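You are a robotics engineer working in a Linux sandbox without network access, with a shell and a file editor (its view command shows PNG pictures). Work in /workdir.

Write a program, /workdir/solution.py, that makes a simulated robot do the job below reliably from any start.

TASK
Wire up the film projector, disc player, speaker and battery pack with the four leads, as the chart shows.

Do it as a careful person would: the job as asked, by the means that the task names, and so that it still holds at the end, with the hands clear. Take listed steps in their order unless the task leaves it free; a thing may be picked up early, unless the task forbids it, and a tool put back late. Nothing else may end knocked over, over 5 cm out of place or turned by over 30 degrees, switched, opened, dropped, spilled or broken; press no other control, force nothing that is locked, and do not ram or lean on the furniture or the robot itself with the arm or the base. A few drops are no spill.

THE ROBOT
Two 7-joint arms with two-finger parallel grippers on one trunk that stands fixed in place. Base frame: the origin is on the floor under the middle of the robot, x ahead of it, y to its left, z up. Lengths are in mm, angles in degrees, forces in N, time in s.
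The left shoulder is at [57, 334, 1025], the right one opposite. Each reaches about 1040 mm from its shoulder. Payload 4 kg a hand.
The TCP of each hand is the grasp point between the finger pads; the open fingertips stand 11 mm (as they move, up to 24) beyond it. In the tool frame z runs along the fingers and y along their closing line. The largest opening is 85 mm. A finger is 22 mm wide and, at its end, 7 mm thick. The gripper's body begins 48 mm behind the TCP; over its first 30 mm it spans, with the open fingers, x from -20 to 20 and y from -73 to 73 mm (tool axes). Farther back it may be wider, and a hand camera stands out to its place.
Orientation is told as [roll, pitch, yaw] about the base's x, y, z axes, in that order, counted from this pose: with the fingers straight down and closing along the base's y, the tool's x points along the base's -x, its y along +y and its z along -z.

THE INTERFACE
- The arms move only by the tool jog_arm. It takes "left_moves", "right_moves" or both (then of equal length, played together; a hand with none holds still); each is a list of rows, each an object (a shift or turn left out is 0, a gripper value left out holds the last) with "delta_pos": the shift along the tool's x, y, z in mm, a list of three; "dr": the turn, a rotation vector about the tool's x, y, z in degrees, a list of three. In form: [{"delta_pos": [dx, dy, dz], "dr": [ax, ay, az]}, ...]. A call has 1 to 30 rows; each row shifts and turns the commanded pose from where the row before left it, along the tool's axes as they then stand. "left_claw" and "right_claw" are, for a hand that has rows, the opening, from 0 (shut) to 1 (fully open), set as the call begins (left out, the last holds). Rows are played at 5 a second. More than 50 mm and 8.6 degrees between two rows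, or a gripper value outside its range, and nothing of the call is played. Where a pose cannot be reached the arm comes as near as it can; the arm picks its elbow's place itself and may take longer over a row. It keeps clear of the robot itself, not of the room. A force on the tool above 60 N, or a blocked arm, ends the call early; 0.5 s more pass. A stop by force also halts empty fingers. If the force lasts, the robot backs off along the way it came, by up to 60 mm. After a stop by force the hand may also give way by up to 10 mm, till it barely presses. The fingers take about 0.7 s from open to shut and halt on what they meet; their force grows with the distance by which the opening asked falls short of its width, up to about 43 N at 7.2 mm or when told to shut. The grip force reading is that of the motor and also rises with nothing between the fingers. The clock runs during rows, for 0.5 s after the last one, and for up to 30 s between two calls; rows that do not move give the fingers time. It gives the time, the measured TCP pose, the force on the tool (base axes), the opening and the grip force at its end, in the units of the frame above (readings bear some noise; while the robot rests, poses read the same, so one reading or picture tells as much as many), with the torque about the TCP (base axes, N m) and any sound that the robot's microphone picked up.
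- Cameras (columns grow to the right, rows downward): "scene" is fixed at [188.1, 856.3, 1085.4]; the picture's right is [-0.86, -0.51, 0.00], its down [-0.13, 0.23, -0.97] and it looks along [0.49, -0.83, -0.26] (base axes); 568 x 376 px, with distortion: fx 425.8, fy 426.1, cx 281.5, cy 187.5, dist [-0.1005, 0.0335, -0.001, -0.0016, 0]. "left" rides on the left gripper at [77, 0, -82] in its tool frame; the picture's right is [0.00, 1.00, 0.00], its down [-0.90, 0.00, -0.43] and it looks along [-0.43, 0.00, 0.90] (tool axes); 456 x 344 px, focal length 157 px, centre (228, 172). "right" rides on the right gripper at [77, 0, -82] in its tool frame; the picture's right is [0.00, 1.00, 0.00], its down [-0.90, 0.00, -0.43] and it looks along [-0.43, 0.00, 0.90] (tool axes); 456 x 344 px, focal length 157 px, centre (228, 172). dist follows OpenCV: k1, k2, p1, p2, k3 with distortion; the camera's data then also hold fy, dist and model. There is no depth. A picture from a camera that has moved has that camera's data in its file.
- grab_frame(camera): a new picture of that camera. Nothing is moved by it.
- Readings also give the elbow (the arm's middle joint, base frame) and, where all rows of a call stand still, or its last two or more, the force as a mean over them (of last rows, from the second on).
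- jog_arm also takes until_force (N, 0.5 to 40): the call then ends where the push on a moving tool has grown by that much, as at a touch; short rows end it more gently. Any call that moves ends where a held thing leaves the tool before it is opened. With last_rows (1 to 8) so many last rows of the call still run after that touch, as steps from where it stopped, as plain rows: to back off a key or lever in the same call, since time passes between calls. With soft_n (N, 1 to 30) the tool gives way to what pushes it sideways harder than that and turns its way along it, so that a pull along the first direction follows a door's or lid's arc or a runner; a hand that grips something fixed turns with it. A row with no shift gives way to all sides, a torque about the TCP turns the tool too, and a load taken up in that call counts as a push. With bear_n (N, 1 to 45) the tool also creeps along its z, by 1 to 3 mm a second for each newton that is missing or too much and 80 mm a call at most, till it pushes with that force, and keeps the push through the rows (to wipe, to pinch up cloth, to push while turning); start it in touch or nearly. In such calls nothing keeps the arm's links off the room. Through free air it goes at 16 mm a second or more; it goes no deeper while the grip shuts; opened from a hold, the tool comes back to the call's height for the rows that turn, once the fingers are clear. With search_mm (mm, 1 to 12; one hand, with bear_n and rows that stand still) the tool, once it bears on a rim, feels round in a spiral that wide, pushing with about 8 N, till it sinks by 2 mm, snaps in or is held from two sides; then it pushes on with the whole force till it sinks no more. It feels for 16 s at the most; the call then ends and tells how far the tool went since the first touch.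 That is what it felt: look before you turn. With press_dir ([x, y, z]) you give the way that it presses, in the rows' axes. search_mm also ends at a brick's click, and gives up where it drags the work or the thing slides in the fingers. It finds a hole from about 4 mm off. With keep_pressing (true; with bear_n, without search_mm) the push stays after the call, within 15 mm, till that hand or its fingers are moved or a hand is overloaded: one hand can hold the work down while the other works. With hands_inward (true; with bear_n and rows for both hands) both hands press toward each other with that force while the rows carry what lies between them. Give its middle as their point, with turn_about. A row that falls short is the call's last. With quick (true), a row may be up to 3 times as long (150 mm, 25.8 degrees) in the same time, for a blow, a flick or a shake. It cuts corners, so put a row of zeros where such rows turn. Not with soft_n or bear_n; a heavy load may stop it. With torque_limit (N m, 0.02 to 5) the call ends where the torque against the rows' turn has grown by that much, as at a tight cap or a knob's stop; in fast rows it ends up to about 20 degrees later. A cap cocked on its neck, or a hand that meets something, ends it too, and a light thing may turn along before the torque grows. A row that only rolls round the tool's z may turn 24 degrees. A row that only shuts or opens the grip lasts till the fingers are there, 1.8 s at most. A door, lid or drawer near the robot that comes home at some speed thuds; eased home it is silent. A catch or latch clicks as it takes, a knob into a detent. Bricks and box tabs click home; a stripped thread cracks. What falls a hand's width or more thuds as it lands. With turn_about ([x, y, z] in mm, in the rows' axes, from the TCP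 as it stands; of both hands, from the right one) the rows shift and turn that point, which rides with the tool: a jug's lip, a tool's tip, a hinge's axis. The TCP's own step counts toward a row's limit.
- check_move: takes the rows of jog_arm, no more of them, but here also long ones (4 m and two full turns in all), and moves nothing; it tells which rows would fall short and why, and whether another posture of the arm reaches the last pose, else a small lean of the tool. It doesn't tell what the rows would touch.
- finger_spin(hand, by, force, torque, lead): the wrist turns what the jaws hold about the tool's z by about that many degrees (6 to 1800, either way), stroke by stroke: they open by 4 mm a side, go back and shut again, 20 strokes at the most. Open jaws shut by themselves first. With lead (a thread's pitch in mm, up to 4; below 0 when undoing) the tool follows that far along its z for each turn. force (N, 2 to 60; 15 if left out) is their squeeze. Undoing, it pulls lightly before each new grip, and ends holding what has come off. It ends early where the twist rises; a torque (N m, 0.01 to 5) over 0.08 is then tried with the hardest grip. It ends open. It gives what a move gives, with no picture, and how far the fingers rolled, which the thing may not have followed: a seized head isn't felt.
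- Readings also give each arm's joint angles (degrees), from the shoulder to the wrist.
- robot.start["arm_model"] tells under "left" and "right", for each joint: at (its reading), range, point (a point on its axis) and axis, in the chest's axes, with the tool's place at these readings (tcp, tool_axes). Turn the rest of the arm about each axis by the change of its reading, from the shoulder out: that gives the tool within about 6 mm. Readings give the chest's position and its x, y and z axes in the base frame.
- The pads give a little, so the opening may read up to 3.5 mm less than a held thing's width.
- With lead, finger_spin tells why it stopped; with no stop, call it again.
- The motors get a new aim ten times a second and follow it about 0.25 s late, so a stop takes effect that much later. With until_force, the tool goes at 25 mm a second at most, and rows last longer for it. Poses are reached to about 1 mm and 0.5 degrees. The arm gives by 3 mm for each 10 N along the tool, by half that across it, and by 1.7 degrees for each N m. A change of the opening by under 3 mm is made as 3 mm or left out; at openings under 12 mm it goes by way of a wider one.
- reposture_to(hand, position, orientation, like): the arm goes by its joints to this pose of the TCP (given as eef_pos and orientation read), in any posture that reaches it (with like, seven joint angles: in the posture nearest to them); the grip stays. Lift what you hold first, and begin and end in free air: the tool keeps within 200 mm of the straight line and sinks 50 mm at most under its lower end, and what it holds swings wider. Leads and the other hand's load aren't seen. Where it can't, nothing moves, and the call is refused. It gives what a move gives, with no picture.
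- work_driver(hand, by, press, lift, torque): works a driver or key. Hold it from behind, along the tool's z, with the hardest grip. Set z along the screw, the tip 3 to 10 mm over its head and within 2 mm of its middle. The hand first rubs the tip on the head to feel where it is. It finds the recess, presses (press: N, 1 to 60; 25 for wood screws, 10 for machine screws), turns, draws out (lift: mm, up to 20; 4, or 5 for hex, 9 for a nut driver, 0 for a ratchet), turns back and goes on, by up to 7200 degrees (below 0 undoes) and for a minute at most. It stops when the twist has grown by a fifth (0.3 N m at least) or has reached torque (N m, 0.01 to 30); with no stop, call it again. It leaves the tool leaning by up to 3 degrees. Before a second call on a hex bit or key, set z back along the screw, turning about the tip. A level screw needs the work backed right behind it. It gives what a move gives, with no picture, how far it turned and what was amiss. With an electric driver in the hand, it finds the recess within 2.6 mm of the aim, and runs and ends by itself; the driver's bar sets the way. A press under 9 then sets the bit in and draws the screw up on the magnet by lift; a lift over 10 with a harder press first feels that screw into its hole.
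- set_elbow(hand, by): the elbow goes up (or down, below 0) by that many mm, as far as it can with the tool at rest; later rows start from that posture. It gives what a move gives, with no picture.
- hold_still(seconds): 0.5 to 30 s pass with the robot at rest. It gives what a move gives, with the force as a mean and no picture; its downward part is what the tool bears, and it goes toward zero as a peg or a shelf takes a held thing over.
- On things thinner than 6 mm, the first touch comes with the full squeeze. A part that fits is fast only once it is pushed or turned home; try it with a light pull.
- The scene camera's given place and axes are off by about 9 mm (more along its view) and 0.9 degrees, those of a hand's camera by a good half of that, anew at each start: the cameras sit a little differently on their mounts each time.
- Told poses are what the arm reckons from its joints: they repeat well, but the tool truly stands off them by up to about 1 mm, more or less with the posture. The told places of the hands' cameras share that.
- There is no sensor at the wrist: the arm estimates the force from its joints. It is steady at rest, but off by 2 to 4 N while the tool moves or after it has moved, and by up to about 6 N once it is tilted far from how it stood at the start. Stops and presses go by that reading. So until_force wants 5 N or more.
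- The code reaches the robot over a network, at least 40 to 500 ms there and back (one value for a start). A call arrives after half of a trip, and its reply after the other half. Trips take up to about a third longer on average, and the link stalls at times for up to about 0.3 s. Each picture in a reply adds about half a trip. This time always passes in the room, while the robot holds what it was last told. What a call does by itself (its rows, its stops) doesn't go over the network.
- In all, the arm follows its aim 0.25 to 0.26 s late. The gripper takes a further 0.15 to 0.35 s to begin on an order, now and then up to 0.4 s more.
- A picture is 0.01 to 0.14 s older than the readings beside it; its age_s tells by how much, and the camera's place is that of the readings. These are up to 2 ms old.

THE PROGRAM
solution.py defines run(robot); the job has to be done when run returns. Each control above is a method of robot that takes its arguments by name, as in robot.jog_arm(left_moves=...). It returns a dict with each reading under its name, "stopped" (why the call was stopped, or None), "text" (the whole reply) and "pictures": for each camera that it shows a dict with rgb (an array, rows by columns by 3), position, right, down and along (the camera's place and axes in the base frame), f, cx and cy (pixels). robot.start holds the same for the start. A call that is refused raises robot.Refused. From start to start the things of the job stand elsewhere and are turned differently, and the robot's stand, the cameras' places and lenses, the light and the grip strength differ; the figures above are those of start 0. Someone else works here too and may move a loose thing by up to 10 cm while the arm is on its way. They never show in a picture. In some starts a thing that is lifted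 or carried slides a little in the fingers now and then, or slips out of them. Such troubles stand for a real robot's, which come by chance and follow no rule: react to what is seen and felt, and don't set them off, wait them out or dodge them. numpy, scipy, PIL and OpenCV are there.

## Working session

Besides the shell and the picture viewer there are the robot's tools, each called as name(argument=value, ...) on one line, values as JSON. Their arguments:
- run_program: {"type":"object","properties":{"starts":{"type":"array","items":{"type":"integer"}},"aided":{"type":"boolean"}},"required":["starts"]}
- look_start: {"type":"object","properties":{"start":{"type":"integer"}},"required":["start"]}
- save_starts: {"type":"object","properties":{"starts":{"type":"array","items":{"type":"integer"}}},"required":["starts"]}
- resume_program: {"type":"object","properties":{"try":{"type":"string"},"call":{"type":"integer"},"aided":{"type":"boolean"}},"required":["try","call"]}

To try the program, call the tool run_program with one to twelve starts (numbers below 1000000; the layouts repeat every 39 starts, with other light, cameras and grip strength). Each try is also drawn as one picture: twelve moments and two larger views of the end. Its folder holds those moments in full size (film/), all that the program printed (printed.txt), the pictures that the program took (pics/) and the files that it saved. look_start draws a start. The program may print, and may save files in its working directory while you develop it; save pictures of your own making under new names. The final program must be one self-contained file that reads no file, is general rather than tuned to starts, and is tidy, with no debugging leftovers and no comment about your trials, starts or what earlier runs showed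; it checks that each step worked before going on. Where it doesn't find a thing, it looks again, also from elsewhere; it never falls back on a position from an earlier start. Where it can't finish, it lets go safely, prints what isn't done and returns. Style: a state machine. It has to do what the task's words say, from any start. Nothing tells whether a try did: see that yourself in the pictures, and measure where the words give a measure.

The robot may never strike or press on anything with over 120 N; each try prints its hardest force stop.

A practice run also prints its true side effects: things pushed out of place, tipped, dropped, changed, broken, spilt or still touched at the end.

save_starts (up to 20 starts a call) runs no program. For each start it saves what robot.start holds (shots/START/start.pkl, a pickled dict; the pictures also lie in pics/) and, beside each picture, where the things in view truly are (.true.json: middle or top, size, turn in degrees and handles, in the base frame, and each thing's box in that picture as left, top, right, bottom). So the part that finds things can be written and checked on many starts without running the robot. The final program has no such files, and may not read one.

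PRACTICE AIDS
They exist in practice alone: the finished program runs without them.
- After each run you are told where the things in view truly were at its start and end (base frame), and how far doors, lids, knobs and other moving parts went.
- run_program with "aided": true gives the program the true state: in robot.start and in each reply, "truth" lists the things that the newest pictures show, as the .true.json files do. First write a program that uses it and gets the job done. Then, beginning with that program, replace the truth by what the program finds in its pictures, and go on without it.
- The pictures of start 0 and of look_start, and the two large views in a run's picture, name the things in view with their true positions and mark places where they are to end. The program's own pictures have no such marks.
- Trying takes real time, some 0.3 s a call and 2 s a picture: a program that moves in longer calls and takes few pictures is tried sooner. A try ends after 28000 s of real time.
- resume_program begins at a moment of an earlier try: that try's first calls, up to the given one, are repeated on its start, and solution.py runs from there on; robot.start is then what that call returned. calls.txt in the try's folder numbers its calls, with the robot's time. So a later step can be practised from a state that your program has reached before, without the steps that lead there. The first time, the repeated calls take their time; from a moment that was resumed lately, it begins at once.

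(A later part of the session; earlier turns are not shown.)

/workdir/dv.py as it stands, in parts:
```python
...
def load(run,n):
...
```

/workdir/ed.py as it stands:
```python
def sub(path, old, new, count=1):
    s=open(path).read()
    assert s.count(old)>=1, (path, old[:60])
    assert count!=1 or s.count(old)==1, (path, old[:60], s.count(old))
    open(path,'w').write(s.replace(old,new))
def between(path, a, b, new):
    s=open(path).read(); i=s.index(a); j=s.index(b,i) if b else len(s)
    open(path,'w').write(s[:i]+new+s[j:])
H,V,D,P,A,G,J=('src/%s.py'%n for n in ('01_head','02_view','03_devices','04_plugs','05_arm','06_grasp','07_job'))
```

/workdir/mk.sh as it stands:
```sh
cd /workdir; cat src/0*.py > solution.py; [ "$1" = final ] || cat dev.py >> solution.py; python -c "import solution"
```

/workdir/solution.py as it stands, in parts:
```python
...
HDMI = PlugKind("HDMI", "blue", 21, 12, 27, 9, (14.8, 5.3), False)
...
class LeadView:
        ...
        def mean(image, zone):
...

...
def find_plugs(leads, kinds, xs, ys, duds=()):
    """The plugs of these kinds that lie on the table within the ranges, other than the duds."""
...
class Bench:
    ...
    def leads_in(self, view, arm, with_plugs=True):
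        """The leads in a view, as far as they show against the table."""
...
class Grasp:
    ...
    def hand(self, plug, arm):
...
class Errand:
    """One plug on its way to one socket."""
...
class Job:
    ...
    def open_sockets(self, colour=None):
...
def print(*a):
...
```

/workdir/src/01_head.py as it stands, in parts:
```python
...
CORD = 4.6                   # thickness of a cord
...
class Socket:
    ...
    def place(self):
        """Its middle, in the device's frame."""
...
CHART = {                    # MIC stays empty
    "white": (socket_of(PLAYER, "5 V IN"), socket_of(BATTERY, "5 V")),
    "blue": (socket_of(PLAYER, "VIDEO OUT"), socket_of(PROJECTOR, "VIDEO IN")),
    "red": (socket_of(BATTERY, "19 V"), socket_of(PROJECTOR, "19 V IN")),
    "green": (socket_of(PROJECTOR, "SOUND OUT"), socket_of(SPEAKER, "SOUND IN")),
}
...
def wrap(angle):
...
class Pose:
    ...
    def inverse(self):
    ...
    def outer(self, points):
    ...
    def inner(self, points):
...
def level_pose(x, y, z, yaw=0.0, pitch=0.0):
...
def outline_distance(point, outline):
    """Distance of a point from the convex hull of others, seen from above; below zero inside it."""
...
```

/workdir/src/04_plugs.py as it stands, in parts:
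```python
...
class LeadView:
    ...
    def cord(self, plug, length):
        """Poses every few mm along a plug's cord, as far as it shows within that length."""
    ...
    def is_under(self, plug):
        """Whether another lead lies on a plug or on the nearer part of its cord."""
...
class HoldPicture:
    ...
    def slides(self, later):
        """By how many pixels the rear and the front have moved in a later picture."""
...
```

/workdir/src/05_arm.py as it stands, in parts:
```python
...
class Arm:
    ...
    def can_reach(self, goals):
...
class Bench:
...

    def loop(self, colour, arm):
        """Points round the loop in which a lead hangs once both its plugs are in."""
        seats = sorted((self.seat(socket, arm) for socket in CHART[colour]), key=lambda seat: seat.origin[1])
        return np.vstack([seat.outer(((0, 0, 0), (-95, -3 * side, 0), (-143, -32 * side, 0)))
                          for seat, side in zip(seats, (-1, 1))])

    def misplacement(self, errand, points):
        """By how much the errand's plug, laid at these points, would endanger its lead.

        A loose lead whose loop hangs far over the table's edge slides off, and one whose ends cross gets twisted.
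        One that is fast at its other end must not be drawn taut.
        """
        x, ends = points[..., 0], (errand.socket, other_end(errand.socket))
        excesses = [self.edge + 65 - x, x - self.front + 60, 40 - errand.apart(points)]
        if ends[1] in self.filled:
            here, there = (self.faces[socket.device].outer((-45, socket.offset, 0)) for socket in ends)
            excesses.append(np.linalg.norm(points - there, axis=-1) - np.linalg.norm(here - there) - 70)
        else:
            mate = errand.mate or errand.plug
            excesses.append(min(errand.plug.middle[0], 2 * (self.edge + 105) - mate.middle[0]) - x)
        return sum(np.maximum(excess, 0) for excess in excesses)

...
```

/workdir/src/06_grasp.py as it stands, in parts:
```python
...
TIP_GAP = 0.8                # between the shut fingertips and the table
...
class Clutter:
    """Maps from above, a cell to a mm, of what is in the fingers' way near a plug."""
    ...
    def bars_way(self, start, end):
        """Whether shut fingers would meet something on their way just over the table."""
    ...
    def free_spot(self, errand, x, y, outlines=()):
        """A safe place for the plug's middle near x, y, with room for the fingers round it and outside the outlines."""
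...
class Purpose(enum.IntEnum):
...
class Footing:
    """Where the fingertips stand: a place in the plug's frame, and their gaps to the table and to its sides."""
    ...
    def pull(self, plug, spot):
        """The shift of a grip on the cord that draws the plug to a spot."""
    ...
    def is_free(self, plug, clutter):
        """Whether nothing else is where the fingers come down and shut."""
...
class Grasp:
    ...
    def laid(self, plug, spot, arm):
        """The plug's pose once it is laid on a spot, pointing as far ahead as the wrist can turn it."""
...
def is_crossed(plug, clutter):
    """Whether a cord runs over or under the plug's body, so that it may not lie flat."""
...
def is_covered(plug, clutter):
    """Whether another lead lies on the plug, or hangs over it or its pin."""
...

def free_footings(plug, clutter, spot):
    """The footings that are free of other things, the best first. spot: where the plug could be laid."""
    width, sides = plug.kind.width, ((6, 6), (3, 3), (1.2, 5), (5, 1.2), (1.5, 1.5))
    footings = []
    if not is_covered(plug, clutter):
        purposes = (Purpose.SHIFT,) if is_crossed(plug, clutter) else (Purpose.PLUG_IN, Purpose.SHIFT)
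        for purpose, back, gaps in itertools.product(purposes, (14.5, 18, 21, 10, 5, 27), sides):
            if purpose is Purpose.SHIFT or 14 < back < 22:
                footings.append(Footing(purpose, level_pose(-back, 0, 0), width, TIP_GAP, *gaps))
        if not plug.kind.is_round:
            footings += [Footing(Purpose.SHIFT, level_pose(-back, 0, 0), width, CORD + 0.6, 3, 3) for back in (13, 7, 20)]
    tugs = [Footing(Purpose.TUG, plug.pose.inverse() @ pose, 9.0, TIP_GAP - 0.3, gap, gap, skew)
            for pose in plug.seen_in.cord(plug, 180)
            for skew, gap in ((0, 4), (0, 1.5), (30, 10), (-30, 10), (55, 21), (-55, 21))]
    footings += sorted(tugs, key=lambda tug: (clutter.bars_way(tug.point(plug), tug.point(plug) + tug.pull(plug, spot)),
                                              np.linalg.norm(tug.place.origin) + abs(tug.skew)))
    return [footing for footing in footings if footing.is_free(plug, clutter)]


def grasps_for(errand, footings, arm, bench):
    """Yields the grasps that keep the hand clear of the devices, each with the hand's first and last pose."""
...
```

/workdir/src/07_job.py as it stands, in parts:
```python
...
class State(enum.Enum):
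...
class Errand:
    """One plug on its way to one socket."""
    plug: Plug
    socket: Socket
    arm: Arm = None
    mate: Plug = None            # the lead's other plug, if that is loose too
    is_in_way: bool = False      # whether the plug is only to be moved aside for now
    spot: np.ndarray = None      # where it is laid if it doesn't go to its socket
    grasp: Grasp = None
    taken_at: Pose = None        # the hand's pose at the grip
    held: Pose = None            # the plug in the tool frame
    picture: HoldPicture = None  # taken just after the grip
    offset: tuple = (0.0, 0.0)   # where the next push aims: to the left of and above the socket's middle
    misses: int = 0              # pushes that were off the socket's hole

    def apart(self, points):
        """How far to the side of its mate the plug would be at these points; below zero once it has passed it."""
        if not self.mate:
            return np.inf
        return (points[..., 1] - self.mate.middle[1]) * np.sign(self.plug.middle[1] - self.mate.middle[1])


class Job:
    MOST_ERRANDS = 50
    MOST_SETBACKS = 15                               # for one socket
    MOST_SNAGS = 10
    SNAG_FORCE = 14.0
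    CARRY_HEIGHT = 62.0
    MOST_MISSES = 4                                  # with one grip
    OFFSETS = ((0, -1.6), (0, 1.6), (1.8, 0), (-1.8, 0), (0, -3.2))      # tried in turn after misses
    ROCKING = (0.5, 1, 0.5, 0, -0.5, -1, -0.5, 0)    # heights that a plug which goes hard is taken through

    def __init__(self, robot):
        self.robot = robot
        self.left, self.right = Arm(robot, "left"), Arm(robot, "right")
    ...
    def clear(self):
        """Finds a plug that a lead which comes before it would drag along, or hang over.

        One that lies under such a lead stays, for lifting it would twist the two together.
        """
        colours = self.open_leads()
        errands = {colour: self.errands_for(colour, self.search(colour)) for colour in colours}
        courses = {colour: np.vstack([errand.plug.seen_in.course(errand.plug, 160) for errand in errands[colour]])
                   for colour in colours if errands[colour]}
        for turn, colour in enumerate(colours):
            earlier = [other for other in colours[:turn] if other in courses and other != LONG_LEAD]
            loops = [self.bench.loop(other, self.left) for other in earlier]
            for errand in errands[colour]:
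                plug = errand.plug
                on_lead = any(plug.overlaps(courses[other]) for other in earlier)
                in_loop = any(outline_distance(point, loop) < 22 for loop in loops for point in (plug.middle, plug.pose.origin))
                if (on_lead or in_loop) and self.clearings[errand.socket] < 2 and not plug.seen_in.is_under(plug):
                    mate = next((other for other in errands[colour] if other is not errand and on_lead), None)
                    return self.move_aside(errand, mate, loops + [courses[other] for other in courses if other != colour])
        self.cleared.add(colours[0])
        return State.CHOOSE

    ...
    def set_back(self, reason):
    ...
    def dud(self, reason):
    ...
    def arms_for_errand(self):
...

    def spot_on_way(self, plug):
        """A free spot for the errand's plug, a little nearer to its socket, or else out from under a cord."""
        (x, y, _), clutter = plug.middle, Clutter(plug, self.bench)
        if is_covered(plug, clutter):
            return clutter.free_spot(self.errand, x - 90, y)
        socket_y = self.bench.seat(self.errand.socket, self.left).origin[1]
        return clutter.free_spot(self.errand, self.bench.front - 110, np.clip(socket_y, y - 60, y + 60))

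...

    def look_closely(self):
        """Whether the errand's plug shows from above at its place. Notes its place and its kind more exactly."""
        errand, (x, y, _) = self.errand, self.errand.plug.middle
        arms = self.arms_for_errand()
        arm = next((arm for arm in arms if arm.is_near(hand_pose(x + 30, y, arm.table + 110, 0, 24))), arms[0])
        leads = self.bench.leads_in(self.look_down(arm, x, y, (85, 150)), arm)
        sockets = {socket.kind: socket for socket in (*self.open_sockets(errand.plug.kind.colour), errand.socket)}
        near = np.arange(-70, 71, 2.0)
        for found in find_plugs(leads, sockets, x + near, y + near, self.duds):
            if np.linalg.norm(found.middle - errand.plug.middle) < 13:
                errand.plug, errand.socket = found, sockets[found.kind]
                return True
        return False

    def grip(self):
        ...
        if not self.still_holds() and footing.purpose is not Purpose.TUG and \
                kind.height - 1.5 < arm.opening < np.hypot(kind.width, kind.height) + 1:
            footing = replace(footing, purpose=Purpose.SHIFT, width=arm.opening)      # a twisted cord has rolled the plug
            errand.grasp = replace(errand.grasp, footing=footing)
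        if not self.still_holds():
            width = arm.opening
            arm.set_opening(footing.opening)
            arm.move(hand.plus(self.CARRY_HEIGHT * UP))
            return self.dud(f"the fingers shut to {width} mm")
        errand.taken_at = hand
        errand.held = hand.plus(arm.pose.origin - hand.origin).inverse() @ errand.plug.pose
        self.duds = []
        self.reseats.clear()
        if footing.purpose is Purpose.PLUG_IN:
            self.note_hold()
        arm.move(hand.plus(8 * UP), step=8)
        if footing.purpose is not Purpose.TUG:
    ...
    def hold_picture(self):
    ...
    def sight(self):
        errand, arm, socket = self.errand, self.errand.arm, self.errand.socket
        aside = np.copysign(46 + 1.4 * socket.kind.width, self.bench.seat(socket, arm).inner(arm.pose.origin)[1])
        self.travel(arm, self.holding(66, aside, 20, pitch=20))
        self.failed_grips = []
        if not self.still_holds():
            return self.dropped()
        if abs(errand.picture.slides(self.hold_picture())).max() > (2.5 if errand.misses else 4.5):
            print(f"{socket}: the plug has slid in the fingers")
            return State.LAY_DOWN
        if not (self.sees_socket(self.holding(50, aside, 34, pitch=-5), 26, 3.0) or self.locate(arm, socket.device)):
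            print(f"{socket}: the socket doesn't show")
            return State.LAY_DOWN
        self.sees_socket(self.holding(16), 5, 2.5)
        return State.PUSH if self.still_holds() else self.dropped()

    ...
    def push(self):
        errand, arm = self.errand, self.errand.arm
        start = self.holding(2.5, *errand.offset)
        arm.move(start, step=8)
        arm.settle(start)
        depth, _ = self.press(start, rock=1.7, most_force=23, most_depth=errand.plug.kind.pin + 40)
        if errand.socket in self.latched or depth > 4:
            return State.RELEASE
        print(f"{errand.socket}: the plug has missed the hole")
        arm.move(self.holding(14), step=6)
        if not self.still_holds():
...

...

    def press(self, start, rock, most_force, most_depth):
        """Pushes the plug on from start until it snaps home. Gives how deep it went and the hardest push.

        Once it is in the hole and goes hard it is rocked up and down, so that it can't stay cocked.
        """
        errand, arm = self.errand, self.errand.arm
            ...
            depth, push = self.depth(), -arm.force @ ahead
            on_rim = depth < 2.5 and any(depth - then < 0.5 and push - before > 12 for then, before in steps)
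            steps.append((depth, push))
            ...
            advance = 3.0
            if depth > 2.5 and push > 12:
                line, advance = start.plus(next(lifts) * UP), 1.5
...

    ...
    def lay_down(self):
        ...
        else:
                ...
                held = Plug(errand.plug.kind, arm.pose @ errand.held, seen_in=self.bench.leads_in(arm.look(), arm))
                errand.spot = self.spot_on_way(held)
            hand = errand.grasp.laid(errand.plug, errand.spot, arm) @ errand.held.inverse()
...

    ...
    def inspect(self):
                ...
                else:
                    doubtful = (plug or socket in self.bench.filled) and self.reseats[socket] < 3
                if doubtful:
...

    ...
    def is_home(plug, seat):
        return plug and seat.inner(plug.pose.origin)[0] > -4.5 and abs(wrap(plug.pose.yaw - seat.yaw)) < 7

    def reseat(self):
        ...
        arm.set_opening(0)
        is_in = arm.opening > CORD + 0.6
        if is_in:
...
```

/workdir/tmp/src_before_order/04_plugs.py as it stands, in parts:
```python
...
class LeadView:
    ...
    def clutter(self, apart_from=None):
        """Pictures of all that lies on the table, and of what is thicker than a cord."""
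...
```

```bash
cd /workdir && cp -r src tmp/src_before_loop && cat > tmp/e1.py <<'EOF'
from ed import *
sub(A, '''    def misplacement(self, errand, points):''', '''    def loops_over(self, plug, arm):
        """The finished loops that a plug lies in with its cord under theirs; lifted out of one, it would hook it."""
        loops = [self.loop(colour, arm) for colour, sockets in CHART.items() if self.filled.issuperset(sockets)]
        return [loop for loop in loops if outline_distance(plug.middle, loop) < 0 and plug.seen_in.is_under(plug)]

    def misplacement(self, errand, points):''')
sub(G, '''def free_footings(plug, clutter, spot):
    """The footings that are free of other things, the best first. spot: where the plug could be laid."""
    width, sides = plug.kind.width, ((6, 6), (3, 3), (1.2, 5), (5, 1.2), (1.5, 1.5))
    footings = []
    if not is_covered(plug, clutter):
        purposes = (Purpose.SHIFT,) if is_crossed(plug, clutter) else (Purpose.PLUG_IN, Purpose.SHIFT)
        for purpose, back, gaps in itertools.product(purposes, (14.5, 18, 21, 10, 5, 27), sides):
            if purpose is Purpose.SHIFT or 14 < back < 22:
                footings.append(Footing(purpose, level_pose(-back, 0, 0), width, TIP_GAP, *gaps))
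        if not plug.kind.is_round:
            footings += [Footing(Purpose.SHIFT, level_pose(-back, 0, 0), width, CORD + 0.6, 3, 3) for back in (13, 7, 20)]
    tugs = [Footing(Purpose.TUG, plug.pose.inverse() @ pose, 9.0, TIP_GAP - 0.3, gap, gap, skew)
            for pose in plug.seen_in.cord(plug, 180)
            for skew, gap in ((0, 4), (0, 1.5), (30, 10), (-30, 10), (55, 21), (-55, 21))]
    footings += sorted(tugs, key=lambda tug: (clutter.bars_way(tug.point(plug), tug.point(plug) + tug.pull(plug, spot)),
                                              np.linalg.norm(tug.place.origin) + abs(tug.skew)))
    return [footing for footing in footings if footing.is_free(plug, clutter)]
''', '''def body_footings(plug, clutter, purpose):
    """Footings beside a plug's body, the best first."""
    if is_covered(plug, clutter) or (purpose is Purpose.PLUG_IN and is_crossed(plug, clutter)):
        return []
    backs = (14.5, 18, 21) if purpose is Purpose.PLUG_IN else (14.5, 18, 21, 10, 5, 27)
    stands = [(back, TIP_GAP, gaps) for back in backs for gaps in ((6, 6), (3, 3), (1.2, 5), (5, 1.2), (1.5, 1.5))]
    if purpose is Purpose.SHIFT and not plug.kind.is_round:
        stands += [(back, CORD + 0.6, (3, 3)) for back in (13, 7, 20)]
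    return [Footing(purpose, level_pose(-back, 0, 0), plug.kind.width, height, *gaps) for back, height, gaps in stands]


def cord_footings(plug, clutter, spot):
    """Footings beside a plug's cord from which to draw it to a spot, the best first."""
    def cost(footing):
        point = footing.point(plug)
        is_barred = clutter.bars_way(point, point + footing.pull(plug, spot))
        return is_barred, np.linalg.norm(footing.place.origin) + abs(footing.skew)

    return sorted((Footing(Purpose.TUG, plug.pose.inverse() @ pose, 9.0, TIP_GAP - 0.3, gap, gap, skew)
                   for pose in plug.seen_in.cord(plug, 180) if pose.origin[0] > clutter.bench.edge + 10
                   for skew, gap in ((0, 4), (0, 1.5), (30, 10), (-30, 10), (55, 21), (-55, 21))), key=cost)
''')
sub(J, '''    spot: np.ndarray = None      # where it is laid if it doesn't go to its socket
''', '''    loops: list = ()             # those of other leads that it can't be lifted out of
    spot: np.ndarray = None      # where it is laid if it doesn't go to its socket
''')
between(J, '    def spot_on_way(self, plug):', '    def look_closely(self):', '''    def spot_on_way(self, plug, purpose):
        """A spot for the errand's plug that is nearer to its socket, or else out from under a cord."""
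        errand, (x, y, _), clutter = self.errand, plug.middle, Clutter(plug, self.bench)
        before = self.bench.before(errand.socket)
        if errand.loops and purpose is not Purpose.TUG:
            return before
        if errand.loops or is_covered(plug, clutter):
            return clutter.free_spot(errand, x - 90, y, errand.loops)
        return clutter.free_spot(errand, self.bench.front - 110, np.clip(before[1], y - 60, y + 60))

    def purposes(self):
        """The ways in which the errand's plug may be taken, the best first."""
        errand, before = self.errand, self.bench.before(self.errand.socket)
        if any(errand.is_in_way or outline_distance(before, loop) > 0 for loop in errand.loops):
            return [Purpose.TUG]
        return [purpose for purpose in Purpose if not (errand.is_in_way and purpose is Purpose.PLUG_IN)]

    def free_footings(self, purpose, clutter):
        """The footings at the errand's plug that are free of other things and haven't failed, the best first."""
        plug, spot = self.errand.plug, self.errand.spot
        failed = [point for tried, point in self.failed_grips if tried is purpose]
        footings = cord_footings(plug, clutter, spot) if purpose is Purpose.TUG else body_footings(plug, clutter, purpose)
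        return [footing for footing in footings
                if footing.is_free(plug, clutter) and all(np.linalg.norm(point - footing.point(plug)) > 8 for point in failed)]

    def approach(self):
        errand, from_afar = self.errand, self.errand.plug
        if not self.look_closely():
            return self.dud("the plug isn't where it seemed to be")
        errand.loops, clutter = self.bench.loops_over(errand.plug), Clutter(errand.plug, self.bench)
        for purpose in self.purposes():
            if not errand.is_in_way:
                errand.spot = self.spot_on_way(from_afar, purpose)
            footings = self.free_footings(purpose, clutter)
            for arm in self.arms_for_errand():
                if purpose is Purpose.PLUG_IN and arm.side * self.bench.before(errand.socket)[1] < -220:
                    continue
                grasps = grasps_for(errand, footings, arm, self.bench)
                for grasp, first, last in itertools.islice(grasps, 3 if purpose is Purpose.PLUG_IN else 12):
                    if arm.can_reach([first, last]):
                        errand.arm, errand.grasp = arm, grasp
                        return State.GRIP
        self.failed_grips = []
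        return self.set_back("there is no room for the fingers at the plug")

''')
sub(A, '''    def loop(self, colour, arm):
        """Points round the loop in which a lead hangs once both its plugs are in."""
        seats = sorted((self.seat(socket, arm) for socket in CHART[colour]), key=lambda seat: seat.origin[1])
        return np.vstack([seat.outer(((0, 0, 0), (-95, -3 * side, 0), (-143, -32 * side, 0)))
                          for seat, side in zip(seats, (-1, 1))])

    def loops_over(self, plug, arm):''', '''    def before(self, socket, back=65.0, left=0.0):
        """A point on the table before a socket."""
        return self.faces[socket.device].outer((-back, socket.offset + left, 0))

    def loop(self, colour):
        """Points round the loop in which a lead hangs once both its plugs are in."""
        sockets = sorted(CHART[colour], key=lambda socket: self.before(socket)[1])
        return np.array([self.before(socket, back, side * inward) for socket, side in zip(sockets, (1, -1))
                         for back, inward in ((0, 0), (95, 3), (143, 32))])

    def loops_over(self, plug):''')
sub(A, "loops = [self.loop(colour, arm) for colour", "loops = [self.loop(colour) for colour")
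sub(A, "here, there = (self.faces[socket.device].outer((-45, socket.offset, 0)) for socket in ends)", "here, there = (self.before(socket, 45) for socket in ends)")
sub(J, "self.bench.loop(other, self.left)", "self.bench.loop(other)")
sub(J, "errand.spot = self.spot_on_way(held)", "errand.spot = self.spot_on_way(held, footing.purpose)")
sub(J, '''            return self.dud(f"the fingers shut to {width} mm")''',
 '''            return (self.set_back if footing.purpose is Purpose.TUG else self.dud)(f"the fingers shut to {width} mm")''')
sub(J, '''        if abs(errand.picture.slides(self.hold_picture())).max() > (2.5 if errand.misses else 4.5):
''', '''        rear, front = abs(errand.picture.slides(self.hold_picture()))
        if max(rear, front) > (2.5 if errand.misses else 4.5) and (errand.misses or front > 2):
''')
sub(J, "self.press(start, rock=1.7, most_force=23, most_depth=errand.plug.kind.pin + 40)", "self.press(start, rock=1.7, most_force=23, most_depth=errand.plug.kind.pin + 40, rim=2.5)")
sub(J, '''    def press(self, start, rock, most_force, most_depth):
        """Pushes the plug on from start until it snaps home. Gives how deep it went and the hardest push.

        Once it is in the hole and goes hard it is rocked up and down, so that it can't stay cocked.
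        """''', '''    def press(self, start, rock, most_force, most_depth, rim=-np.inf):
        """Pushes the plug on from start until it snaps home. Gives how deep it went and the hardest push.

        Up to the depth of rim it may stand beside the hole. Once it is in and goes hard it is rocked up and down,
        so that it can't stay cocked.
        """''')
sub(J, "on_rim = depth < 2.5 and", "on_rim = depth < rim and")
sub(J, "if depth > 2.5 and push > 12:", "if depth > rim and push > 12:")
sub(J, "seat.inner(plug.pose.origin)[0] > -4.5 and abs(wrap(plug.pose.yaw - seat.yaw)) < 7", "seat.inner(plug.pose.origin)[0] > -7 and abs(wrap(plug.pose.yaw - seat.yaw)) < 14")
sub(J, "is_in = arm.opening > CORD + 0.6", "is_in = arm.opening > CORD / 2")
sub(J, "self.reseats[socket] < 3", "self.reseats[socket] < self.MOST_RESEATS")
sub(J, "    MOST_SNAGS = 10\n", "    MOST_RESEATS = 4                                 # for one socket\n    MOST_SNAGS = 10\n")
EOF
python - <<'EOF'
import sys; sys.path.insert(0,'/workdir')
exec(open('/workdir/tmp/e1.py').read())
EOF
grep -n "self.bench.seat(.*self.left)\|bench.seat(s, self.left)" src/07_job.py; cat t39.py; grep -n "free_footings\|\.loop(" *.py src/*.py | grep -v solution
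```

```text
323:        likely = self.last_seen.pop(colour, np.mean([self.bench.seat(s, self.left).origin[1] for s in CHART[colour]]))
341:        seats = {socket: self.bench.seat(socket, self.left).origin for socket in self.open_sockets(colour)}
367:        end = errand.spot if errand.is_in_way else self.bench.seat(errand.socket, self.left).origin
# offline: first parking decisions with the real Job.clear, searches taken from the first saved search views
from dv import *
import re,os,sys
from PIL import Image
tiles=[]
for s in map(int,sys.argv[1:]):
    runs=[r for r in sorted(glob.glob(f'runs/0[12]*_start{s}')) if os.path.exists(r+'/dev.txt') and os.path.exists(r+'/v001.pkl')]
    r=runs[-1]; m=[re.search(r'v(\d+)',l)[1] for l in open(r+'/dev.txt') if '#calibrate' in l]
    ds=[]; n=int(m[0])+1
    while True:
        d=load(r[5:],n); n+=1
        if d['state'] not in('clear','choose'): break
        ds.append(d)
    b=ds[0]['bench']; A=ds[0]['A']; f=b.faces[PROJECTOR].origin
    j=Job.__new__(Job); j.bench=b; j.left=A; j.setbacks=collections.Counter(); j.clearings=collections.Counter(); j.cleared=set()
    found={}
    def search(c):
        if c not in found:
            ks={q.kind for q in CHART[c]}; P=[]
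            y=np.mean([b.seat(q,A).origin[1] for q in CHART[c]])
            for d in sorted(ds,key=lambda d:abs(d['v'].hand.origin[1]-y)):
                P=distinct(P+find_plugs(b.leads_in(d['v'],d['A']),ks,b.front+np.arange(-340,70,2.),d['v'].hand.origin[1]+np.arange(-270,271,2.)))
                if len(P)>=2: break
            found[c]=sorted(P[:2],key=lambda p:-p.middle[1])
        return found[c]
    j.search=search
    pts=grid(f[0]+20-2*np.arange(165),f[1]+560-2*np.arange(470),(742,)).reshape(165,470,3)
    im=np.zeros((165,470,3),np.uint8); best=np.full((165,470),1e9)
    for d in ds:
        v=d['v']; c=v.sample(v.rgb,pts); dist=abs(pts[...,1]-v.hand.origin[1])+1e4*(v.sample(v.clear,pts)<.5); k=dist<best; im[k]=np.clip(c,0,255)[k]; best=np.minimum(best,dist)
    px=lambda p:np.stack([(f[1]+560-p[...,1])/2,(f[0]+20-p[...,0])/2],-1).round().astype(np.int32)
    for c in ('red','green','white'): cv2.polylines(im,[cv2.convexHull(px(b.loop(c,A)))],True,(255,255,255),1)
    for k in range(6):
        if j.clear() is not State.APPROACH: break
        e=j.errand; cv2.arrowedLine(im,tuple(map(int,px(e.plug.middle))),tuple(map(int,px(e.spot))),(0,255,255),1); cv2.putText(im,str(k+1),tuple(map(int,px(e.spot))),0,0.4,(255,255,0),1)
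        P=found[e.plug.kind.colour]; P[[p is e.plug for p in P].index(True)]=replace(e.plug,pose=level_pose(*e.spot[:2],746).moved(13))
    cv2.putText(im,str(s),(5,20),0,0.7,(255,255,0),2); tiles.append(im)
while len(tiles)%3: tiles.append(0*tiles[0])
Image.fromarray(np.vstack([np.hstack(tiles[i:i+3]) for i in range(0,len(tiles),3)])).save('tmp/m.png')
t26.py:6:t=time.time(); F=free_footings(p,L); print(len(F),time.time()-t)
t29.py:14:    course=np.vstack([L.course(p,160) for p in red]); loop=b.loop('red',A)
t29.py:22:                t=time.time(); sp=Clutter(p,b).free_spot(p.middle[0],p.middle[1]+on*(75 if k is HDMI else -75),[course,loop,b.loop('white',A),b.loop('green',A)] if k is HDMI else [course,loop])
t39.py:32:    for c in ('red','green','white'): cv2.polylines(im,[cv2.convexHull(px(b.loop(c,A)))],True,(255,255,255),1)
t7.py:9:    F=free_footings(p,L); print(p.kind.name,p.middle,round(p.pose.yaw),round(p.score,2),'covered',is_covered(p,L),'crossed',is_crossed(p,L,L.clutter(p)),[(f.purpose.name[0],int(f.place.origin[0]),f.height,f.left,f.right) for f in F[:7]],collections.Counter(f.purpose.name for f in F))
src/05_arm.py:149:        loops = [self.loop(colour) for colour, sockets in CHART.items() if self.filled.issuperset(sockets)]
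src/07_job.py:297:            loops = [self.bench.loop(other) for other in earlier]
src/07_job.py:389:    def free_footings(self, purpose, clutter):
src/07_job.py:405:            footings = self.free_footings(purpose, clutter)
```

```bash
cd /workdir && python - <<'EOF'
from ed import *
sub(J,"np.mean([self.bench.seat(s, self.left).origin[1] for s in CHART[colour]])","np.mean([self.bench.before(socket)[1] for socket in CHART[colour]])")
sub(J,"{socket: self.bench.seat(socket, self.left).origin for socket in self.open_sockets(colour)}","{socket: self.bench.before(socket, 0) for socket in self.open_sockets(colour)}")
sub(J,"else self.bench.seat(errand.socket, self.left).origin","else self.bench.before(errand.socket)")
sub('t39.py',"b.loop(c,A)","b.loop(c)")
EOF
cat > tmp/t40.py <<'EOF'
import sys; sys.path.insert(0,'/workdir')
from dv import *
for run,n in (('025_start7',100),('025_start23',83)):
    d=load(run,n); b=d['bench']; L=b.leads_in(d['v'],d['A']); h=d['v'].hand.origin
    p=find_plugs(L,[HDMI],h[0]+np.arange(-120,70,2.),h[1]+np.arange(-70,70,2.))[0]
    j=Job.__new__(Job); j.bench=b; j.failed_grips=[]; j.errand=e=Errand(p,CHART['blue'][0])
    e.loops=b.loops_over(p); print(p.middle,len(e.loops),j.purposes())
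    c=Clutter(p,b)
    for pu in j.purposes():
        e.spot=j.spot_on_way(p,pu); F=j.free_footings(pu,c); print(pu.name,e.spot,len(F),F and F[0].point(p))
EOF
python tmp/t40.py; sh mk.sh; python -m pyflakes solution.py 2>/dev/null | head; cat sum.py
```

```text
[626.76 218.52 744.87] 1 [<Purpose.PLUG_IN: 1>, <Purpose.SHIFT: 2>, <Purpose.TUG: 3>]
PLUG_IN [665.04 275.04 738.89] 8 [625.76 218.47 744.87]
SHIFT [665.04 275.04 738.89] 20 [625.76 218.47 744.87]
TUG [567.76 152.52 741.17] 110 [582.39 215.4  741.17]
[577.67 207.1  745.34] 1 [<Purpose.PLUG_IN: 1>, <Purpose.SHIFT: 2>, <Purpose.TUG: 3>]
PLUG_IN [613.21 275.55 739.35] 0 []
SHIFT [613.21 275.55 739.35] 3 [586.09 208.28 745.34]
TUG [512.67 153.1  741.64] 115 [538.64 201.09 741.64]
import glob,sys,re,collections
for f in sorted(glob.glob(f'runs/{sys.argv[1]}_start*/dev.txt')):
    L=open(f).read().splitlines()
    ev=collections.Counter(l for l in L if not l.startswith('  #') and 'plugged in' not in l)
    print(f.split('/')[1], L[-1][-12:], '|', L[-2][:60])
    for l,c in ev.items(): print('    ',c,l[:110])
    for l in L:
        if 'SHORT' in l or 'SNAG' in l or 'HEARD' in l or ('#press' in l and ('FAIL' in l or 'stopped' in l)): print('      ',l[3:int(sys.argv[2]) if len(sys.argv)>2 else 170])
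```

run_program(starts=[7,23,2,4,12,15,18,20,22,26,29,31], aided=true)

```text
start 7: the program ran to its end; ended at 632 s after 425 calls; force stops 0; side effects: none; picture: runs/026_start7/film.png
truly, at the start (base frame, mm): white lead middle [532.0, 262.0, 743.0]; white plug middle [644.0, 293.0, 744.0], turned -112.0 degrees; white plug middle [592.0, 162.0, 745.0], turned -112.0 degrees; blue lead middle [519.0, 87.0, 742.0]; blue plug middle [629.0, 218.0, 746.0], turned -92.0 degrees; blue plug middle [619.0, -52.0, 746.0], turned -92.0 degrees; red lead middle [575.0, -174.0, 742.0]; red plug middle [658.0, -123.0, 746.0], turned -86.0 degrees; red plug middle [665.0, -213.0, 746.0], turned -86.0 degrees; green lead middle [489.0, -193.0, 743.0]; green plug middle [590.0, -170.0, 746.0], turned -105.0 degrees; green plug middle [561.0, -266.0, 745.0], turned -107.0 degrees; battery pack middle [810.0, 130.0, 788.0], turned -90.0 degrees
truly, at the end (base frame, mm): white lead middle [630.0, 262.0, 762.0]; white plug middle [714.0, 363.0, 776.0], turned -86.0 degrees; white plug middle [715.0, 164.0, 776.0], turned -91.0 degrees; blue lead middle [628.0, 106.0, 753.0]; blue plug middle [716.0, 275.0, 776.0], turned -89.0 degrees; blue plug middle [715.0, -62.0, 776.0], turned -91.0 degrees; red lead middle [630.0, 50.0, 763.0]; red plug middle [714.0, 97.0, 776.0], turned -90.0 degrees; red plug middle [715.0, 0.0, 776.0], turned -90.0 degrees; green lead middle [630.0, -250.0, 761.0]; green plug middle [717.0, -190.0, 776.0], turned -90.0 degrees
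All four leads are plugged in.

start 23: the program ran to its end; ended at 568 s after 421 calls; force stops 0; side effects: none; picture: runs/026_start23/film.png
truly, at the start (base frame, mm): white lead middle [445.0, 230.0, 743.0]; white plug middle [535.0, 305.0, 744.0], turned -86.0 degrees; white plug middle [541.0, 163.0, 745.0], turned -89.0 degrees; blue lead middle [494.0, 58.0, 742.0]; blue plug middle [578.0, 207.0, 746.0], turned -82.0 degrees; blue plug middle [618.0, -60.0, 746.0], turned -83.0 degrees; red lead middle [473.0, -140.0, 742.0]; red plug middle [551.0, -87.0, 746.0], turned -85.0 degrees; red plug middle [566.0, -166.0, 746.0], turned -79.0 degrees; green lead middle [530.0, -344.0, 742.0]; green plug middle [588.0, -259.0, 745.0], turned -63.0 degrees; green plug middle [633.0, -348.0, 745.0], turned -63.0 degrees; speaker middle [760.0, -315.0, 825.0], turned -90.0 degrees; battery pack middle [760.0, 130.0, 788.0], turned -90.0 degrees; disc player middle [750.0, 321.0, 774.0], turned -90.0 degrees; film projector middle [771.0, -95.0, 788.0], turned -90.0 degrees
truly, at the end (base frame, mm): white lead middle [581.0, 263.0, 762.0]; white plug middle [665.0, 362.0, 776.0], turned -88.0 degrees; white plug middle [666.0, 163.0, 776.0], turned -92.0 degrees; blue lead middle [580.0, 106.0, 751.0]; blue plug middle [666.0, 272.0, 776.0], turned -89.0 degrees; blue plug middle [666.0, -63.0, 776.0], turned -90.0 degrees; red lead middle [580.0, 50.0, 762.0]; red plug middle [665.0, 97.0, 776.0], turned -90.0 degrees; red plug middle [666.0, 0.0, 776.0], turned -90.0 degrees; green lead middle [580.0, -253.0, 763.0]; green plug middle [668.0, -190.0, 776.0], turned -90.0 degrees; green plug middle [668.0, -315.0, 776.0],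 turned -90.0 degrees
All four leads are plugged in.

start 2: the program ran to its end; ended at 622 s after 441 calls; force stops 0; side effects: none; picture: runs/026_start2/film.png
truly, at the start (base frame, mm): white lead middle [512.0, 346.0, 742.0]; white plug middle [597.0, 424.0, 744.0], turned -85.0 degrees; white plug middle [611.0, 285.0, 745.0], turned -85.0 degrees; blue lead middle [450.0, -26.0, 741.0]; blue plug middle [569.0, 96.0, 746.0], turned -96.0 degrees; blue plug middle [539.0, -172.0, 746.0], turned -96.0 degrees; red lead middle [524.0, -23.0, 742.0]; red plug middle [621.0, -18.0, 746.0], turned -114.0 degrees; red plug middle [584.0, -100.0, 746.0], turned -114.0 degrees; green lead middle [527.0, -287.0, 742.0]; green plug middle [627.0, -261.0, 745.0], turned -104.0 degrees; green plug middle [602.0, -358.0, 745.0], turned -104.0 degrees; battery pack middle [760.0, 130.0, 788.0], turned -90.0 degrees; disc player middle [760.0, 320.0, 774.0], turned -90.0 degrees
truly, at the end (base frame, mm): white lead middle [583.0, 266.0, 758.0]; white plug middle [665.0, 365.0, 776.0], turned -90.0 degrees; white plug middle [665.0, 163.0, 776.0], turned -91.0 degrees; blue lead middle [579.0, 107.0, 754.0]; blue plug middle [666.0, 275.0, 776.0], turned -90.0 degrees; blue plug middle [666.0, -63.0, 776.0], turned -90.0 degrees; red lead middle [581.0, 51.0, 761.0]; red plug middle [666.0, 97.0, 776.0], turned -90.0 degrees; red plug middle [665.0, 0.0, 776.0], turned -90.0 degrees; green lead middle [582.0, -249.0, 761.0]; green plug middle [669.0, -190.0, 776.0], turned -90.0 degrees
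All four leads are plugged in.

start 4: the program ran to its end; ended at 598 s after 420 calls; force stops 0; side effects: none; picture: runs/026_start4/film.png
truly, at the start (base frame, mm): white lead middle [604.0, 434.0, 742.0]; white plug middle [715.0, 469.0, 744.0], turned -110.0 degrees; white plug middle [668.0, 337.0, 745.0], turned -110.0 degrees; blue lead middle [505.0, 70.0, 741.0]; blue plug middle [601.0, 212.0, 746.0], turned -86.0 degrees; blue plug middle [619.0, -58.0, 746.0], turned -86.0 degrees; red lead middle [581.0, -163.0, 744.0]; red plug middle [659.0, -104.0, 746.0], turned -81.0 degrees; red plug middle [674.0, -193.0, 746.0], turned -81.0 degrees; green lead middle [577.0, -190.0, 742.0]; green plug middle [671.0, -145.0, 745.0], turned -92.0 degrees; green plug middle [663.0, -244.0, 745.0], turned -93.0 degrees
truly, at the end (base frame, mm): white lead middle [632.0, 258.0, 756.0]; white plug middle [715.0, 364.0, 775.0], turned -88.0 degrees; white plug middle [712.0, 158.0, 776.0], turned -88.0 degrees; blue lead middle [624.0, 105.0, 758.0]; blue plug middle [716.0, 275.0, 775.0], turned -91.0 degrees; blue plug middle [715.0, -63.0, 776.0], turned -91.0 degrees; red lead middle [632.0, 52.0, 758.0]; red plug middle [715.0, 92.0, 776.0], turned -88.0 degrees; red plug middle [715.0, 0.0, 776.0], turned -89.0 degrees; green lead middle [631.0, -255.0, 761.0]; green plug middle [718.0, -190.0, 776.0], turned -90.0 degrees; green plug middle [718.0, -315.0, 776.0], turned -90.0 degrees
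All four leads are plugged in.

start 12: the program ran to its end; ended at 588 s after 418 calls; force stops 0; side effects: none; picture: runs/026_start12/film.png
truly, at the start (base frame, mm): white lead middle [411.0, 301.0, 739.0]; white plug middle [488.0, 388.0, 744.0], turned -79.0 degrees; white plug middle [515.0, 250.0, 745.0], turned -79.0 degrees; blue lead middle [444.0, 7.0, 739.0]; blue plug middle [564.0, 130.0, 746.0], turned -96.0 degrees; blue plug middle [534.0, -139.0, 747.0], turned -97.0 degrees; red lead middle [544.0, -162.0, 742.0]; red plug middle [637.0, -134.0, 746.0], turned -101.0 degrees; red plug middle [620.0, -223.0, 746.0], turned -101.0 degrees; green lead middle [489.0, -357.0, 742.0]; green plug middle [564.0, -286.0, 745.0], turned -76.0 degrees; green plug middle [589.0, -383.0, 745.0], turned -76.0 degrees; speaker middle [760.0, -315.0, 825.0], turned -90.0 degrees; film projector middle [771.0, -95.0, 788.0], turned -90.0 degrees; battery pack middle [760.0, 130.0, 788.0], turned -90.0 degrees
truly, at the end (base frame, mm): white lead middle [582.0, 264.0, 756.0]; white plug middle [665.0, 365.0, 776.0], turned -90.0 degrees; white plug middle [665.0, 164.0, 776.0], turned -93.0 degrees; blue lead middle [577.0, 108.0, 753.0]; blue plug middle [666.0, 275.0, 776.0], turned -90.0 degrees; blue plug middle [666.0, -63.0, 775.0], turned -91.0 degrees; red lead middle [581.0, 50.0, 762.0]; red plug middle [666.0, 97.0, 776.0], turned -90.0 degrees; red plug middle [666.0, 0.0, 776.0], turned -90.0 degrees; green lead middle [581.0, -249.0, 762.0]; green plug middle [668.0, -190.0, 776.0], turned -90.0 degrees; green plug middle [668.0, -315.0, 776.0], turned -91.0 degrees
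All four leads are plugged in.

start 15: the program ran to its end; ended at 538 s after 416 calls; force stops 0; side effects: none; picture: runs/026_start15/film.png
truly, at the start (base frame, mm): white lead middle [516.0, 391.0, 742.0]; white plug middle [624.0, 432.0, 744.0], turned -107.0 degrees; white plug middle [585.0, 297.0, 745.0], turned -107.0 degrees; blue lead middle [535.0, 79.0, 743.0]; blue plug middle [629.0, 221.0, 746.0], turned -85.0 degrees; blue plug middle [653.0, -47.0, 746.0], turned -87.0 degrees; red lead middle [555.0, -39.0, 742.0]; red plug middle [647.0, -8.0, 746.0], turned -99.0 degrees; red plug middle [634.0, -97.0, 746.0], turned -99.0 degrees; green lead middle [605.0, -295.0, 742.0]; green plug middle [677.0, -221.0, 745.0], turned -73.0 degrees; green plug middle [706.0, -317.0, 745.0], turned -73.0 degrees; battery pack middle [780.0, 228.0, 788.0], turned -90.0 degrees
truly, at the end (base frame, mm): white lead middle [624.0, 376.0, 757.0]; white plug middle [715.0, 465.0, 776.0], turned -90.0 degrees; white plug middle [685.0, 260.0, 776.0], turned -91.0 degrees; blue lead middle [627.0, 211.0, 754.0]; blue plug middle [716.0, 375.0, 776.0], turned -90.0 degrees; blue plug middle [716.0, 38.0, 776.0], turned -90.0 degrees; red lead middle [617.0, 140.0, 763.0]; red plug middle [686.0, 194.0, 776.0], turned -89.0 degrees; red plug middle [716.0, 101.0, 776.0], turned -90.0 degrees; green lead middle [630.0, -149.0, 761.0]; green plug middle [717.0, -89.0, 776.0], turned -90.0 degrees; green plug middle [718.0, -215.0, 776.0], turned -91.0 degrees
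All four leads are plugged in.

start 18: the program ran to its end; ended at 1268 s after 767 calls; force stops 0; side effects: none; picture: runs/026_start18/film.png
truly, at the start (base frame, mm): white lead middle [495.0, 260.0, 742.0]; white plug middle [610.0, 273.0, 744.0], turned -121.0 degrees; white plug middle [539.0, 152.0, 745.0], turned -121.0 degrees; blue lead middle [530.0, 3.0, 742.0]; blue plug middle [659.0, 129.0, 746.0], turned -100.0 degrees; blue plug middle [611.0, -137.0, 746.0], turned -100.0 degrees; red lead middle [571.0, -265.0, 742.0]; red plug middle [652.0, -210.0, 746.0], turned -83.0 degrees; red plug middle [663.0, -299.0, 746.0], turned -83.0 degrees; green lead middle [544.0, -354.0, 744.0]; green plug middle [586.0, -259.0, 746.0], turned -53.0 degrees; green plug middle [650.0, -346.0, 745.0], turned -57.0 degrees; speaker middle [810.0, -415.0, 825.0], turned -90.0 degrees; battery pack middle [789.0, 31.0, 788.0], turned -90.0 degrees
truly, at the end (base frame, mm): white lead middle [619.0, 159.0, 755.0]; white plug middle [708.0, 259.0, 775.0], turned -81.0 degrees; white plug middle [698.0, 64.0, 775.0], turned -90.0 degrees; blue lead middle [625.0, -2.0, 757.0]; blue plug middle [714.0, 172.0, 776.0], turned -89.0 degrees; blue plug middle [716.0, -162.0, 776.0], turned -91.0 degrees; red lead middle [622.0, -54.0, 761.0]; red plug middle [698.0, -2.0, 776.0], turned -90.0 degrees; red plug middle [716.0, -100.0, 776.0], turned -90.0 degrees; green lead middle [630.0, -355.0, 762.0]; green plug middle [717.0, -289.0, 776.0], turned -90.0 degrees; green plug middle [718.0, -415.0, 776.0], turned -90.0 degrees
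All four leads are plugged in.

start 20: the program ran to its end; ended at 628 s after 462 calls; force stops 0; side effects: none; picture: runs/026_start20/film.png
truly, at the start (base frame, mm): white lead middle [436.0, 209.0, 741.0]; white plug middle [480.0, 316.0, 744.0], turned -60.0 degrees; white plug middle [552.0, 196.0, 745.0], turned -60.0 degrees; blue lead middle [489.0, -25.0, 742.0]; blue plug middle [575.0, 123.0, 746.0], turned -83.0 degrees; blue plug middle [610.0, -145.0, 746.0], turned -82.0 degrees; red lead middle [524.0, -234.0, 742.0]; red plug middle [613.0, -195.0, 746.0], turned -94.0 degrees; red plug middle [606.0, -285.0, 746.0], turned -94.0 degrees; green lead middle [443.0, -265.0, 743.0]; green plug middle [537.0, -229.0, 746.0], turned -96.0 degrees; green plug middle [529.0, -322.0, 745.0], turned -98.0 degrees
truly, at the end (base frame, mm): white lead middle [583.0, 266.0, 758.0]; white plug middle [665.0, 365.0, 776.0], turned -89.0 degrees; white plug middle [665.0, 164.0, 775.0], turned -91.0 degrees; blue lead middle [579.0, 108.0, 753.0]; blue plug middle [666.0, 275.0, 776.0], turned -90.0 degrees; blue plug middle [666.0, -62.0, 776.0], turned -90.0 degrees; red lead middle [581.0, 50.0, 760.0]; red plug middle [665.0, 97.0, 776.0], turned -90.0 degrees; red plug middle [666.0, 1.0, 776.0], turned -90.0 degrees; green lead middle [581.0, -249.0, 761.0]; green plug middle [668.0, -189.0, 776.0], turned -90.0 degrees; green plug middle [668.0, -314.0, 776.0], turned -90.0 degrees
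All four leads are plugged in.

start 22: the program ran to its end; ended at 629 s after 407 calls; force stops 0; side effects: none; picture: runs/026_start22/film.png
truly, at the start (base frame, mm): white lead middle [458.0, 337.0, 742.0]; white plug middle [567.0, 375.0, 744.0], turned -108.0 degrees; white plug middle [525.0, 242.0, 745.0], turned -108.0 degrees; blue lead middle [449.0, 18.0, 741.0]; blue plug middle [519.0, 173.0, 746.0], turned -77.0 degrees; blue plug middle [582.0, -89.0, 746.0], turned -77.0 degrees; red lead middle [553.0, -95.0, 744.0]; red plug middle [639.0, -49.0, 746.0], turned -90.0 degrees; red plug middle [639.0, -139.0, 746.0], turned -90.0 degrees; green lead middle [441.0, -193.0, 742.0]; green plug middle [543.0, -201.0, 745.0], turned -124.0 degrees; green plug middle [488.0, -285.0, 745.0], turned -124.0 degrees; speaker middle [760.0, -365.0, 825.0], turned -90.0 degrees; film projector middle [771.0, -145.0, 788.0], turned -90.0 degrees; battery pack middle [760.0, 80.0, 788.0], turned -90.0 degrees
truly, at the end (base frame, mm): white lead middle [584.0, 215.0, 757.0]; white plug middle [665.0, 315.0, 776.0], turned -89.0 degrees; white plug middle [666.0, 114.0, 776.0], turned -90.0 degrees; blue lead middle [579.0, 56.0, 752.0]; blue plug middle [666.0, 225.0, 775.0], turned -90.0 degrees; blue plug middle [666.0, -113.0, 776.0], turned -90.0 degrees; red lead middle [581.0, 1.0, 762.0]; red plug middle [666.0, 48.0, 776.0], turned -90.0 degrees; red plug middle [665.0, -50.0, 776.0], turned -89.0 degrees; green lead middle [581.0, -305.0, 761.0]; green plug middle [669.0, -240.0, 776.0], turned -90.0 degrees; green plug middle [669.0, -365.0, 776.0], turned -90.0 degrees; speaker middle [761.0, -365.0, 825.0],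 turned -90.0 degrees
All four leads are plugged in.

start 26: the program ran to its end; ended at 620 s after 420 calls; force stops 0; side effects: none; picture: runs/026_start26/film.png
truly, at the start (base frame, mm): white lead middle [431.0, 330.0, 741.0]; white plug middle [525.0, 398.0, 744.0], turned -91.0 degrees; white plug middle [523.0, 258.0, 745.0], turned -91.0 degrees; blue lead middle [474.0, -18.0, 742.0]; blue plug middle [586.0, 110.0, 746.0], turned -93.0 degrees; blue plug middle [571.0, -159.0, 746.0], turned -93.0 degrees; red lead middle [499.0, -9.0, 742.0]; red plug middle [596.0, -12.0, 746.0], turned -119.0 degrees; red plug middle [552.0, -90.0, 746.0], turned -119.0 degrees; green lead middle [436.0, -249.0, 742.0]; green plug middle [538.0, -232.0, 745.0], turned -110.0 degrees; green plug middle [504.0, -326.0, 745.0], turned -110.0 degrees; battery pack middle [760.0, 130.0, 788.0], turned -90.0 degrees; disc player middle [760.0, 320.0, 774.0], turned -90.0 degrees; speaker middle [750.0, -314.0, 825.0], turned -88.0 degrees
truly, at the end (base frame, mm): white lead middle [583.0, 265.0, 758.0]; white plug middle [665.0, 364.0, 776.0], turned -89.0 degrees; white plug middle [665.0, 164.0, 776.0], turned -90.0 degrees; blue lead middle [578.0, 107.0, 753.0]; blue plug middle [666.0, 274.0, 776.0], turned -89.0 degrees; blue plug middle [666.0, -63.0, 775.0], turned -91.0 degrees; red lead middle [581.0, 51.0, 762.0]; red plug middle [666.0, 97.0, 776.0], turned -90.0 degrees; red plug middle [666.0, 0.0, 776.0], turned -90.0 degrees; green lead middle [578.0, -247.0, 761.0]; green plug middle [669.0, -190.0, 776.0], turned -90.0 degrees; green plug middle [660.0, -317.0, 776.0], turned -89.0 degrees; speaker middle [752.0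, -314.0, 825.0], turned -88.0 degrees
All four leads are plugged in.

start 29: the program ran to its end; ended at 662 s after 438 calls; force stops 0; side effects: none; picture: runs/026_start29/film.png
truly, at the start (base frame, mm): white lead middle [534.0, 291.0, 742.0]; white plug middle [615.0, 374.0, 744.0], turned -82.0 degrees; white plug middle [636.0, 236.0, 745.0], turned -82.0 degrees; blue lead middle [446.0, 83.0, 740.0]; blue plug middle [579.0, 190.0, 746.0], turned -103.0 degrees; blue plug middle [514.0, -77.0, 747.0], turned -106.0 degrees; red lead middle [533.0, -58.0, 742.0]; red plug middle [608.0, 4.0, 746.0], turned -78.0 degrees; red plug middle [627.0, -84.0, 746.0], turned -78.0 degrees; green lead middle [466.0, -323.0, 742.0]; green plug middle [526.0, -240.0, 745.0], turned -65.0 degrees; green plug middle [569.0, -330.0, 745.0], turned -65.0 degrees; battery pack middle [760.0, 130.0, 788.0], turned -90.0 degrees; speaker middle [735.0, -314.0, 825.0], turned -90.0 degrees
truly, at the end (base frame, mm): white lead middle [583.0, 264.0, 759.0]; white plug middle [665.0, 365.0, 776.0], turned -90.0 degrees; white plug middle [666.0, 163.0, 776.0], turned -90.0 degrees; blue lead middle [578.0, 107.0, 754.0]; blue plug middle [666.0, 275.0, 776.0], turned -90.0 degrees; blue plug middle [666.0, -62.0, 776.0], turned -90.0 degrees; red lead middle [581.0, 50.0, 763.0]; red plug middle [666.0, 97.0, 776.0], turned -89.0 degrees; red plug middle [667.0, 0.0, 776.0], turned -90.0 degrees; green lead middle [568.0, -248.0, 764.0]; green plug middle [668.0, -190.0, 776.0], turned -90.0 degrees; green plug middle [643.0, -315.0, 776.0], turned -90.0 degrees; speaker middle [736.0, -314.0, 825.0], turned -90.0 degrees
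All four leads are plugged in.

start 31: the program ran to its end; ended at 656 s after 431 calls; force stops 0; side effects: none; picture: runs/026_start31/film.png
truly, at the start (base frame, mm): white lead middle [435.0, 365.0, 741.0]; white plug middle [534.0, 424.0, 744.0], turned -97.0 degrees; white plug middle [519.0, 285.0, 745.0], turned -97.0 degrees; blue lead middle [429.0, -15.0, 735.0]; blue plug middle [516.0, 131.0, 746.0], turned -84.0 degrees; blue plug middle [549.0, -138.0, 747.0], turned -84.0 degrees; red lead middle [541.0, -131.0, 742.0]; red plug middle [626.0, -84.0, 746.0], turned -88.0 degrees; red plug middle [628.0, -174.0, 746.0], turned -88.0 degrees; green lead middle [451.0, -243.0, 742.0]; green plug middle [554.0, -241.0, 745.0], turned -118.0 degrees; green plug middle [508.0, -329.0, 745.0], turned -118.0 degrees
truly, at the end (base frame, mm): white lead middle [583.0, 264.0, 758.0]; white plug middle [665.0, 363.0, 776.0], turned -88.0 degrees; white plug middle [666.0, 164.0, 776.0], turned -91.0 degrees; blue lead middle [578.0, 108.0, 753.0]; blue plug middle [666.0, 274.0, 776.0], turned -91.0 degrees; blue plug middle [666.0, -62.0, 776.0], turned -90.0 degrees; red lead middle [580.0, 51.0, 762.0]; red plug middle [665.0, 98.0, 776.0], turned -90.0 degrees; red plug middle [666.0, 1.0, 776.0], turned -90.0 degrees; green lead middle [580.0, -248.0, 761.0]; green plug middle [668.0, -189.0, 776.0], turned -90.0 degrees; green plug middle [667.0, -315.0, 776.0], turned -90.0 degrees
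All four leads are plugged in.
```

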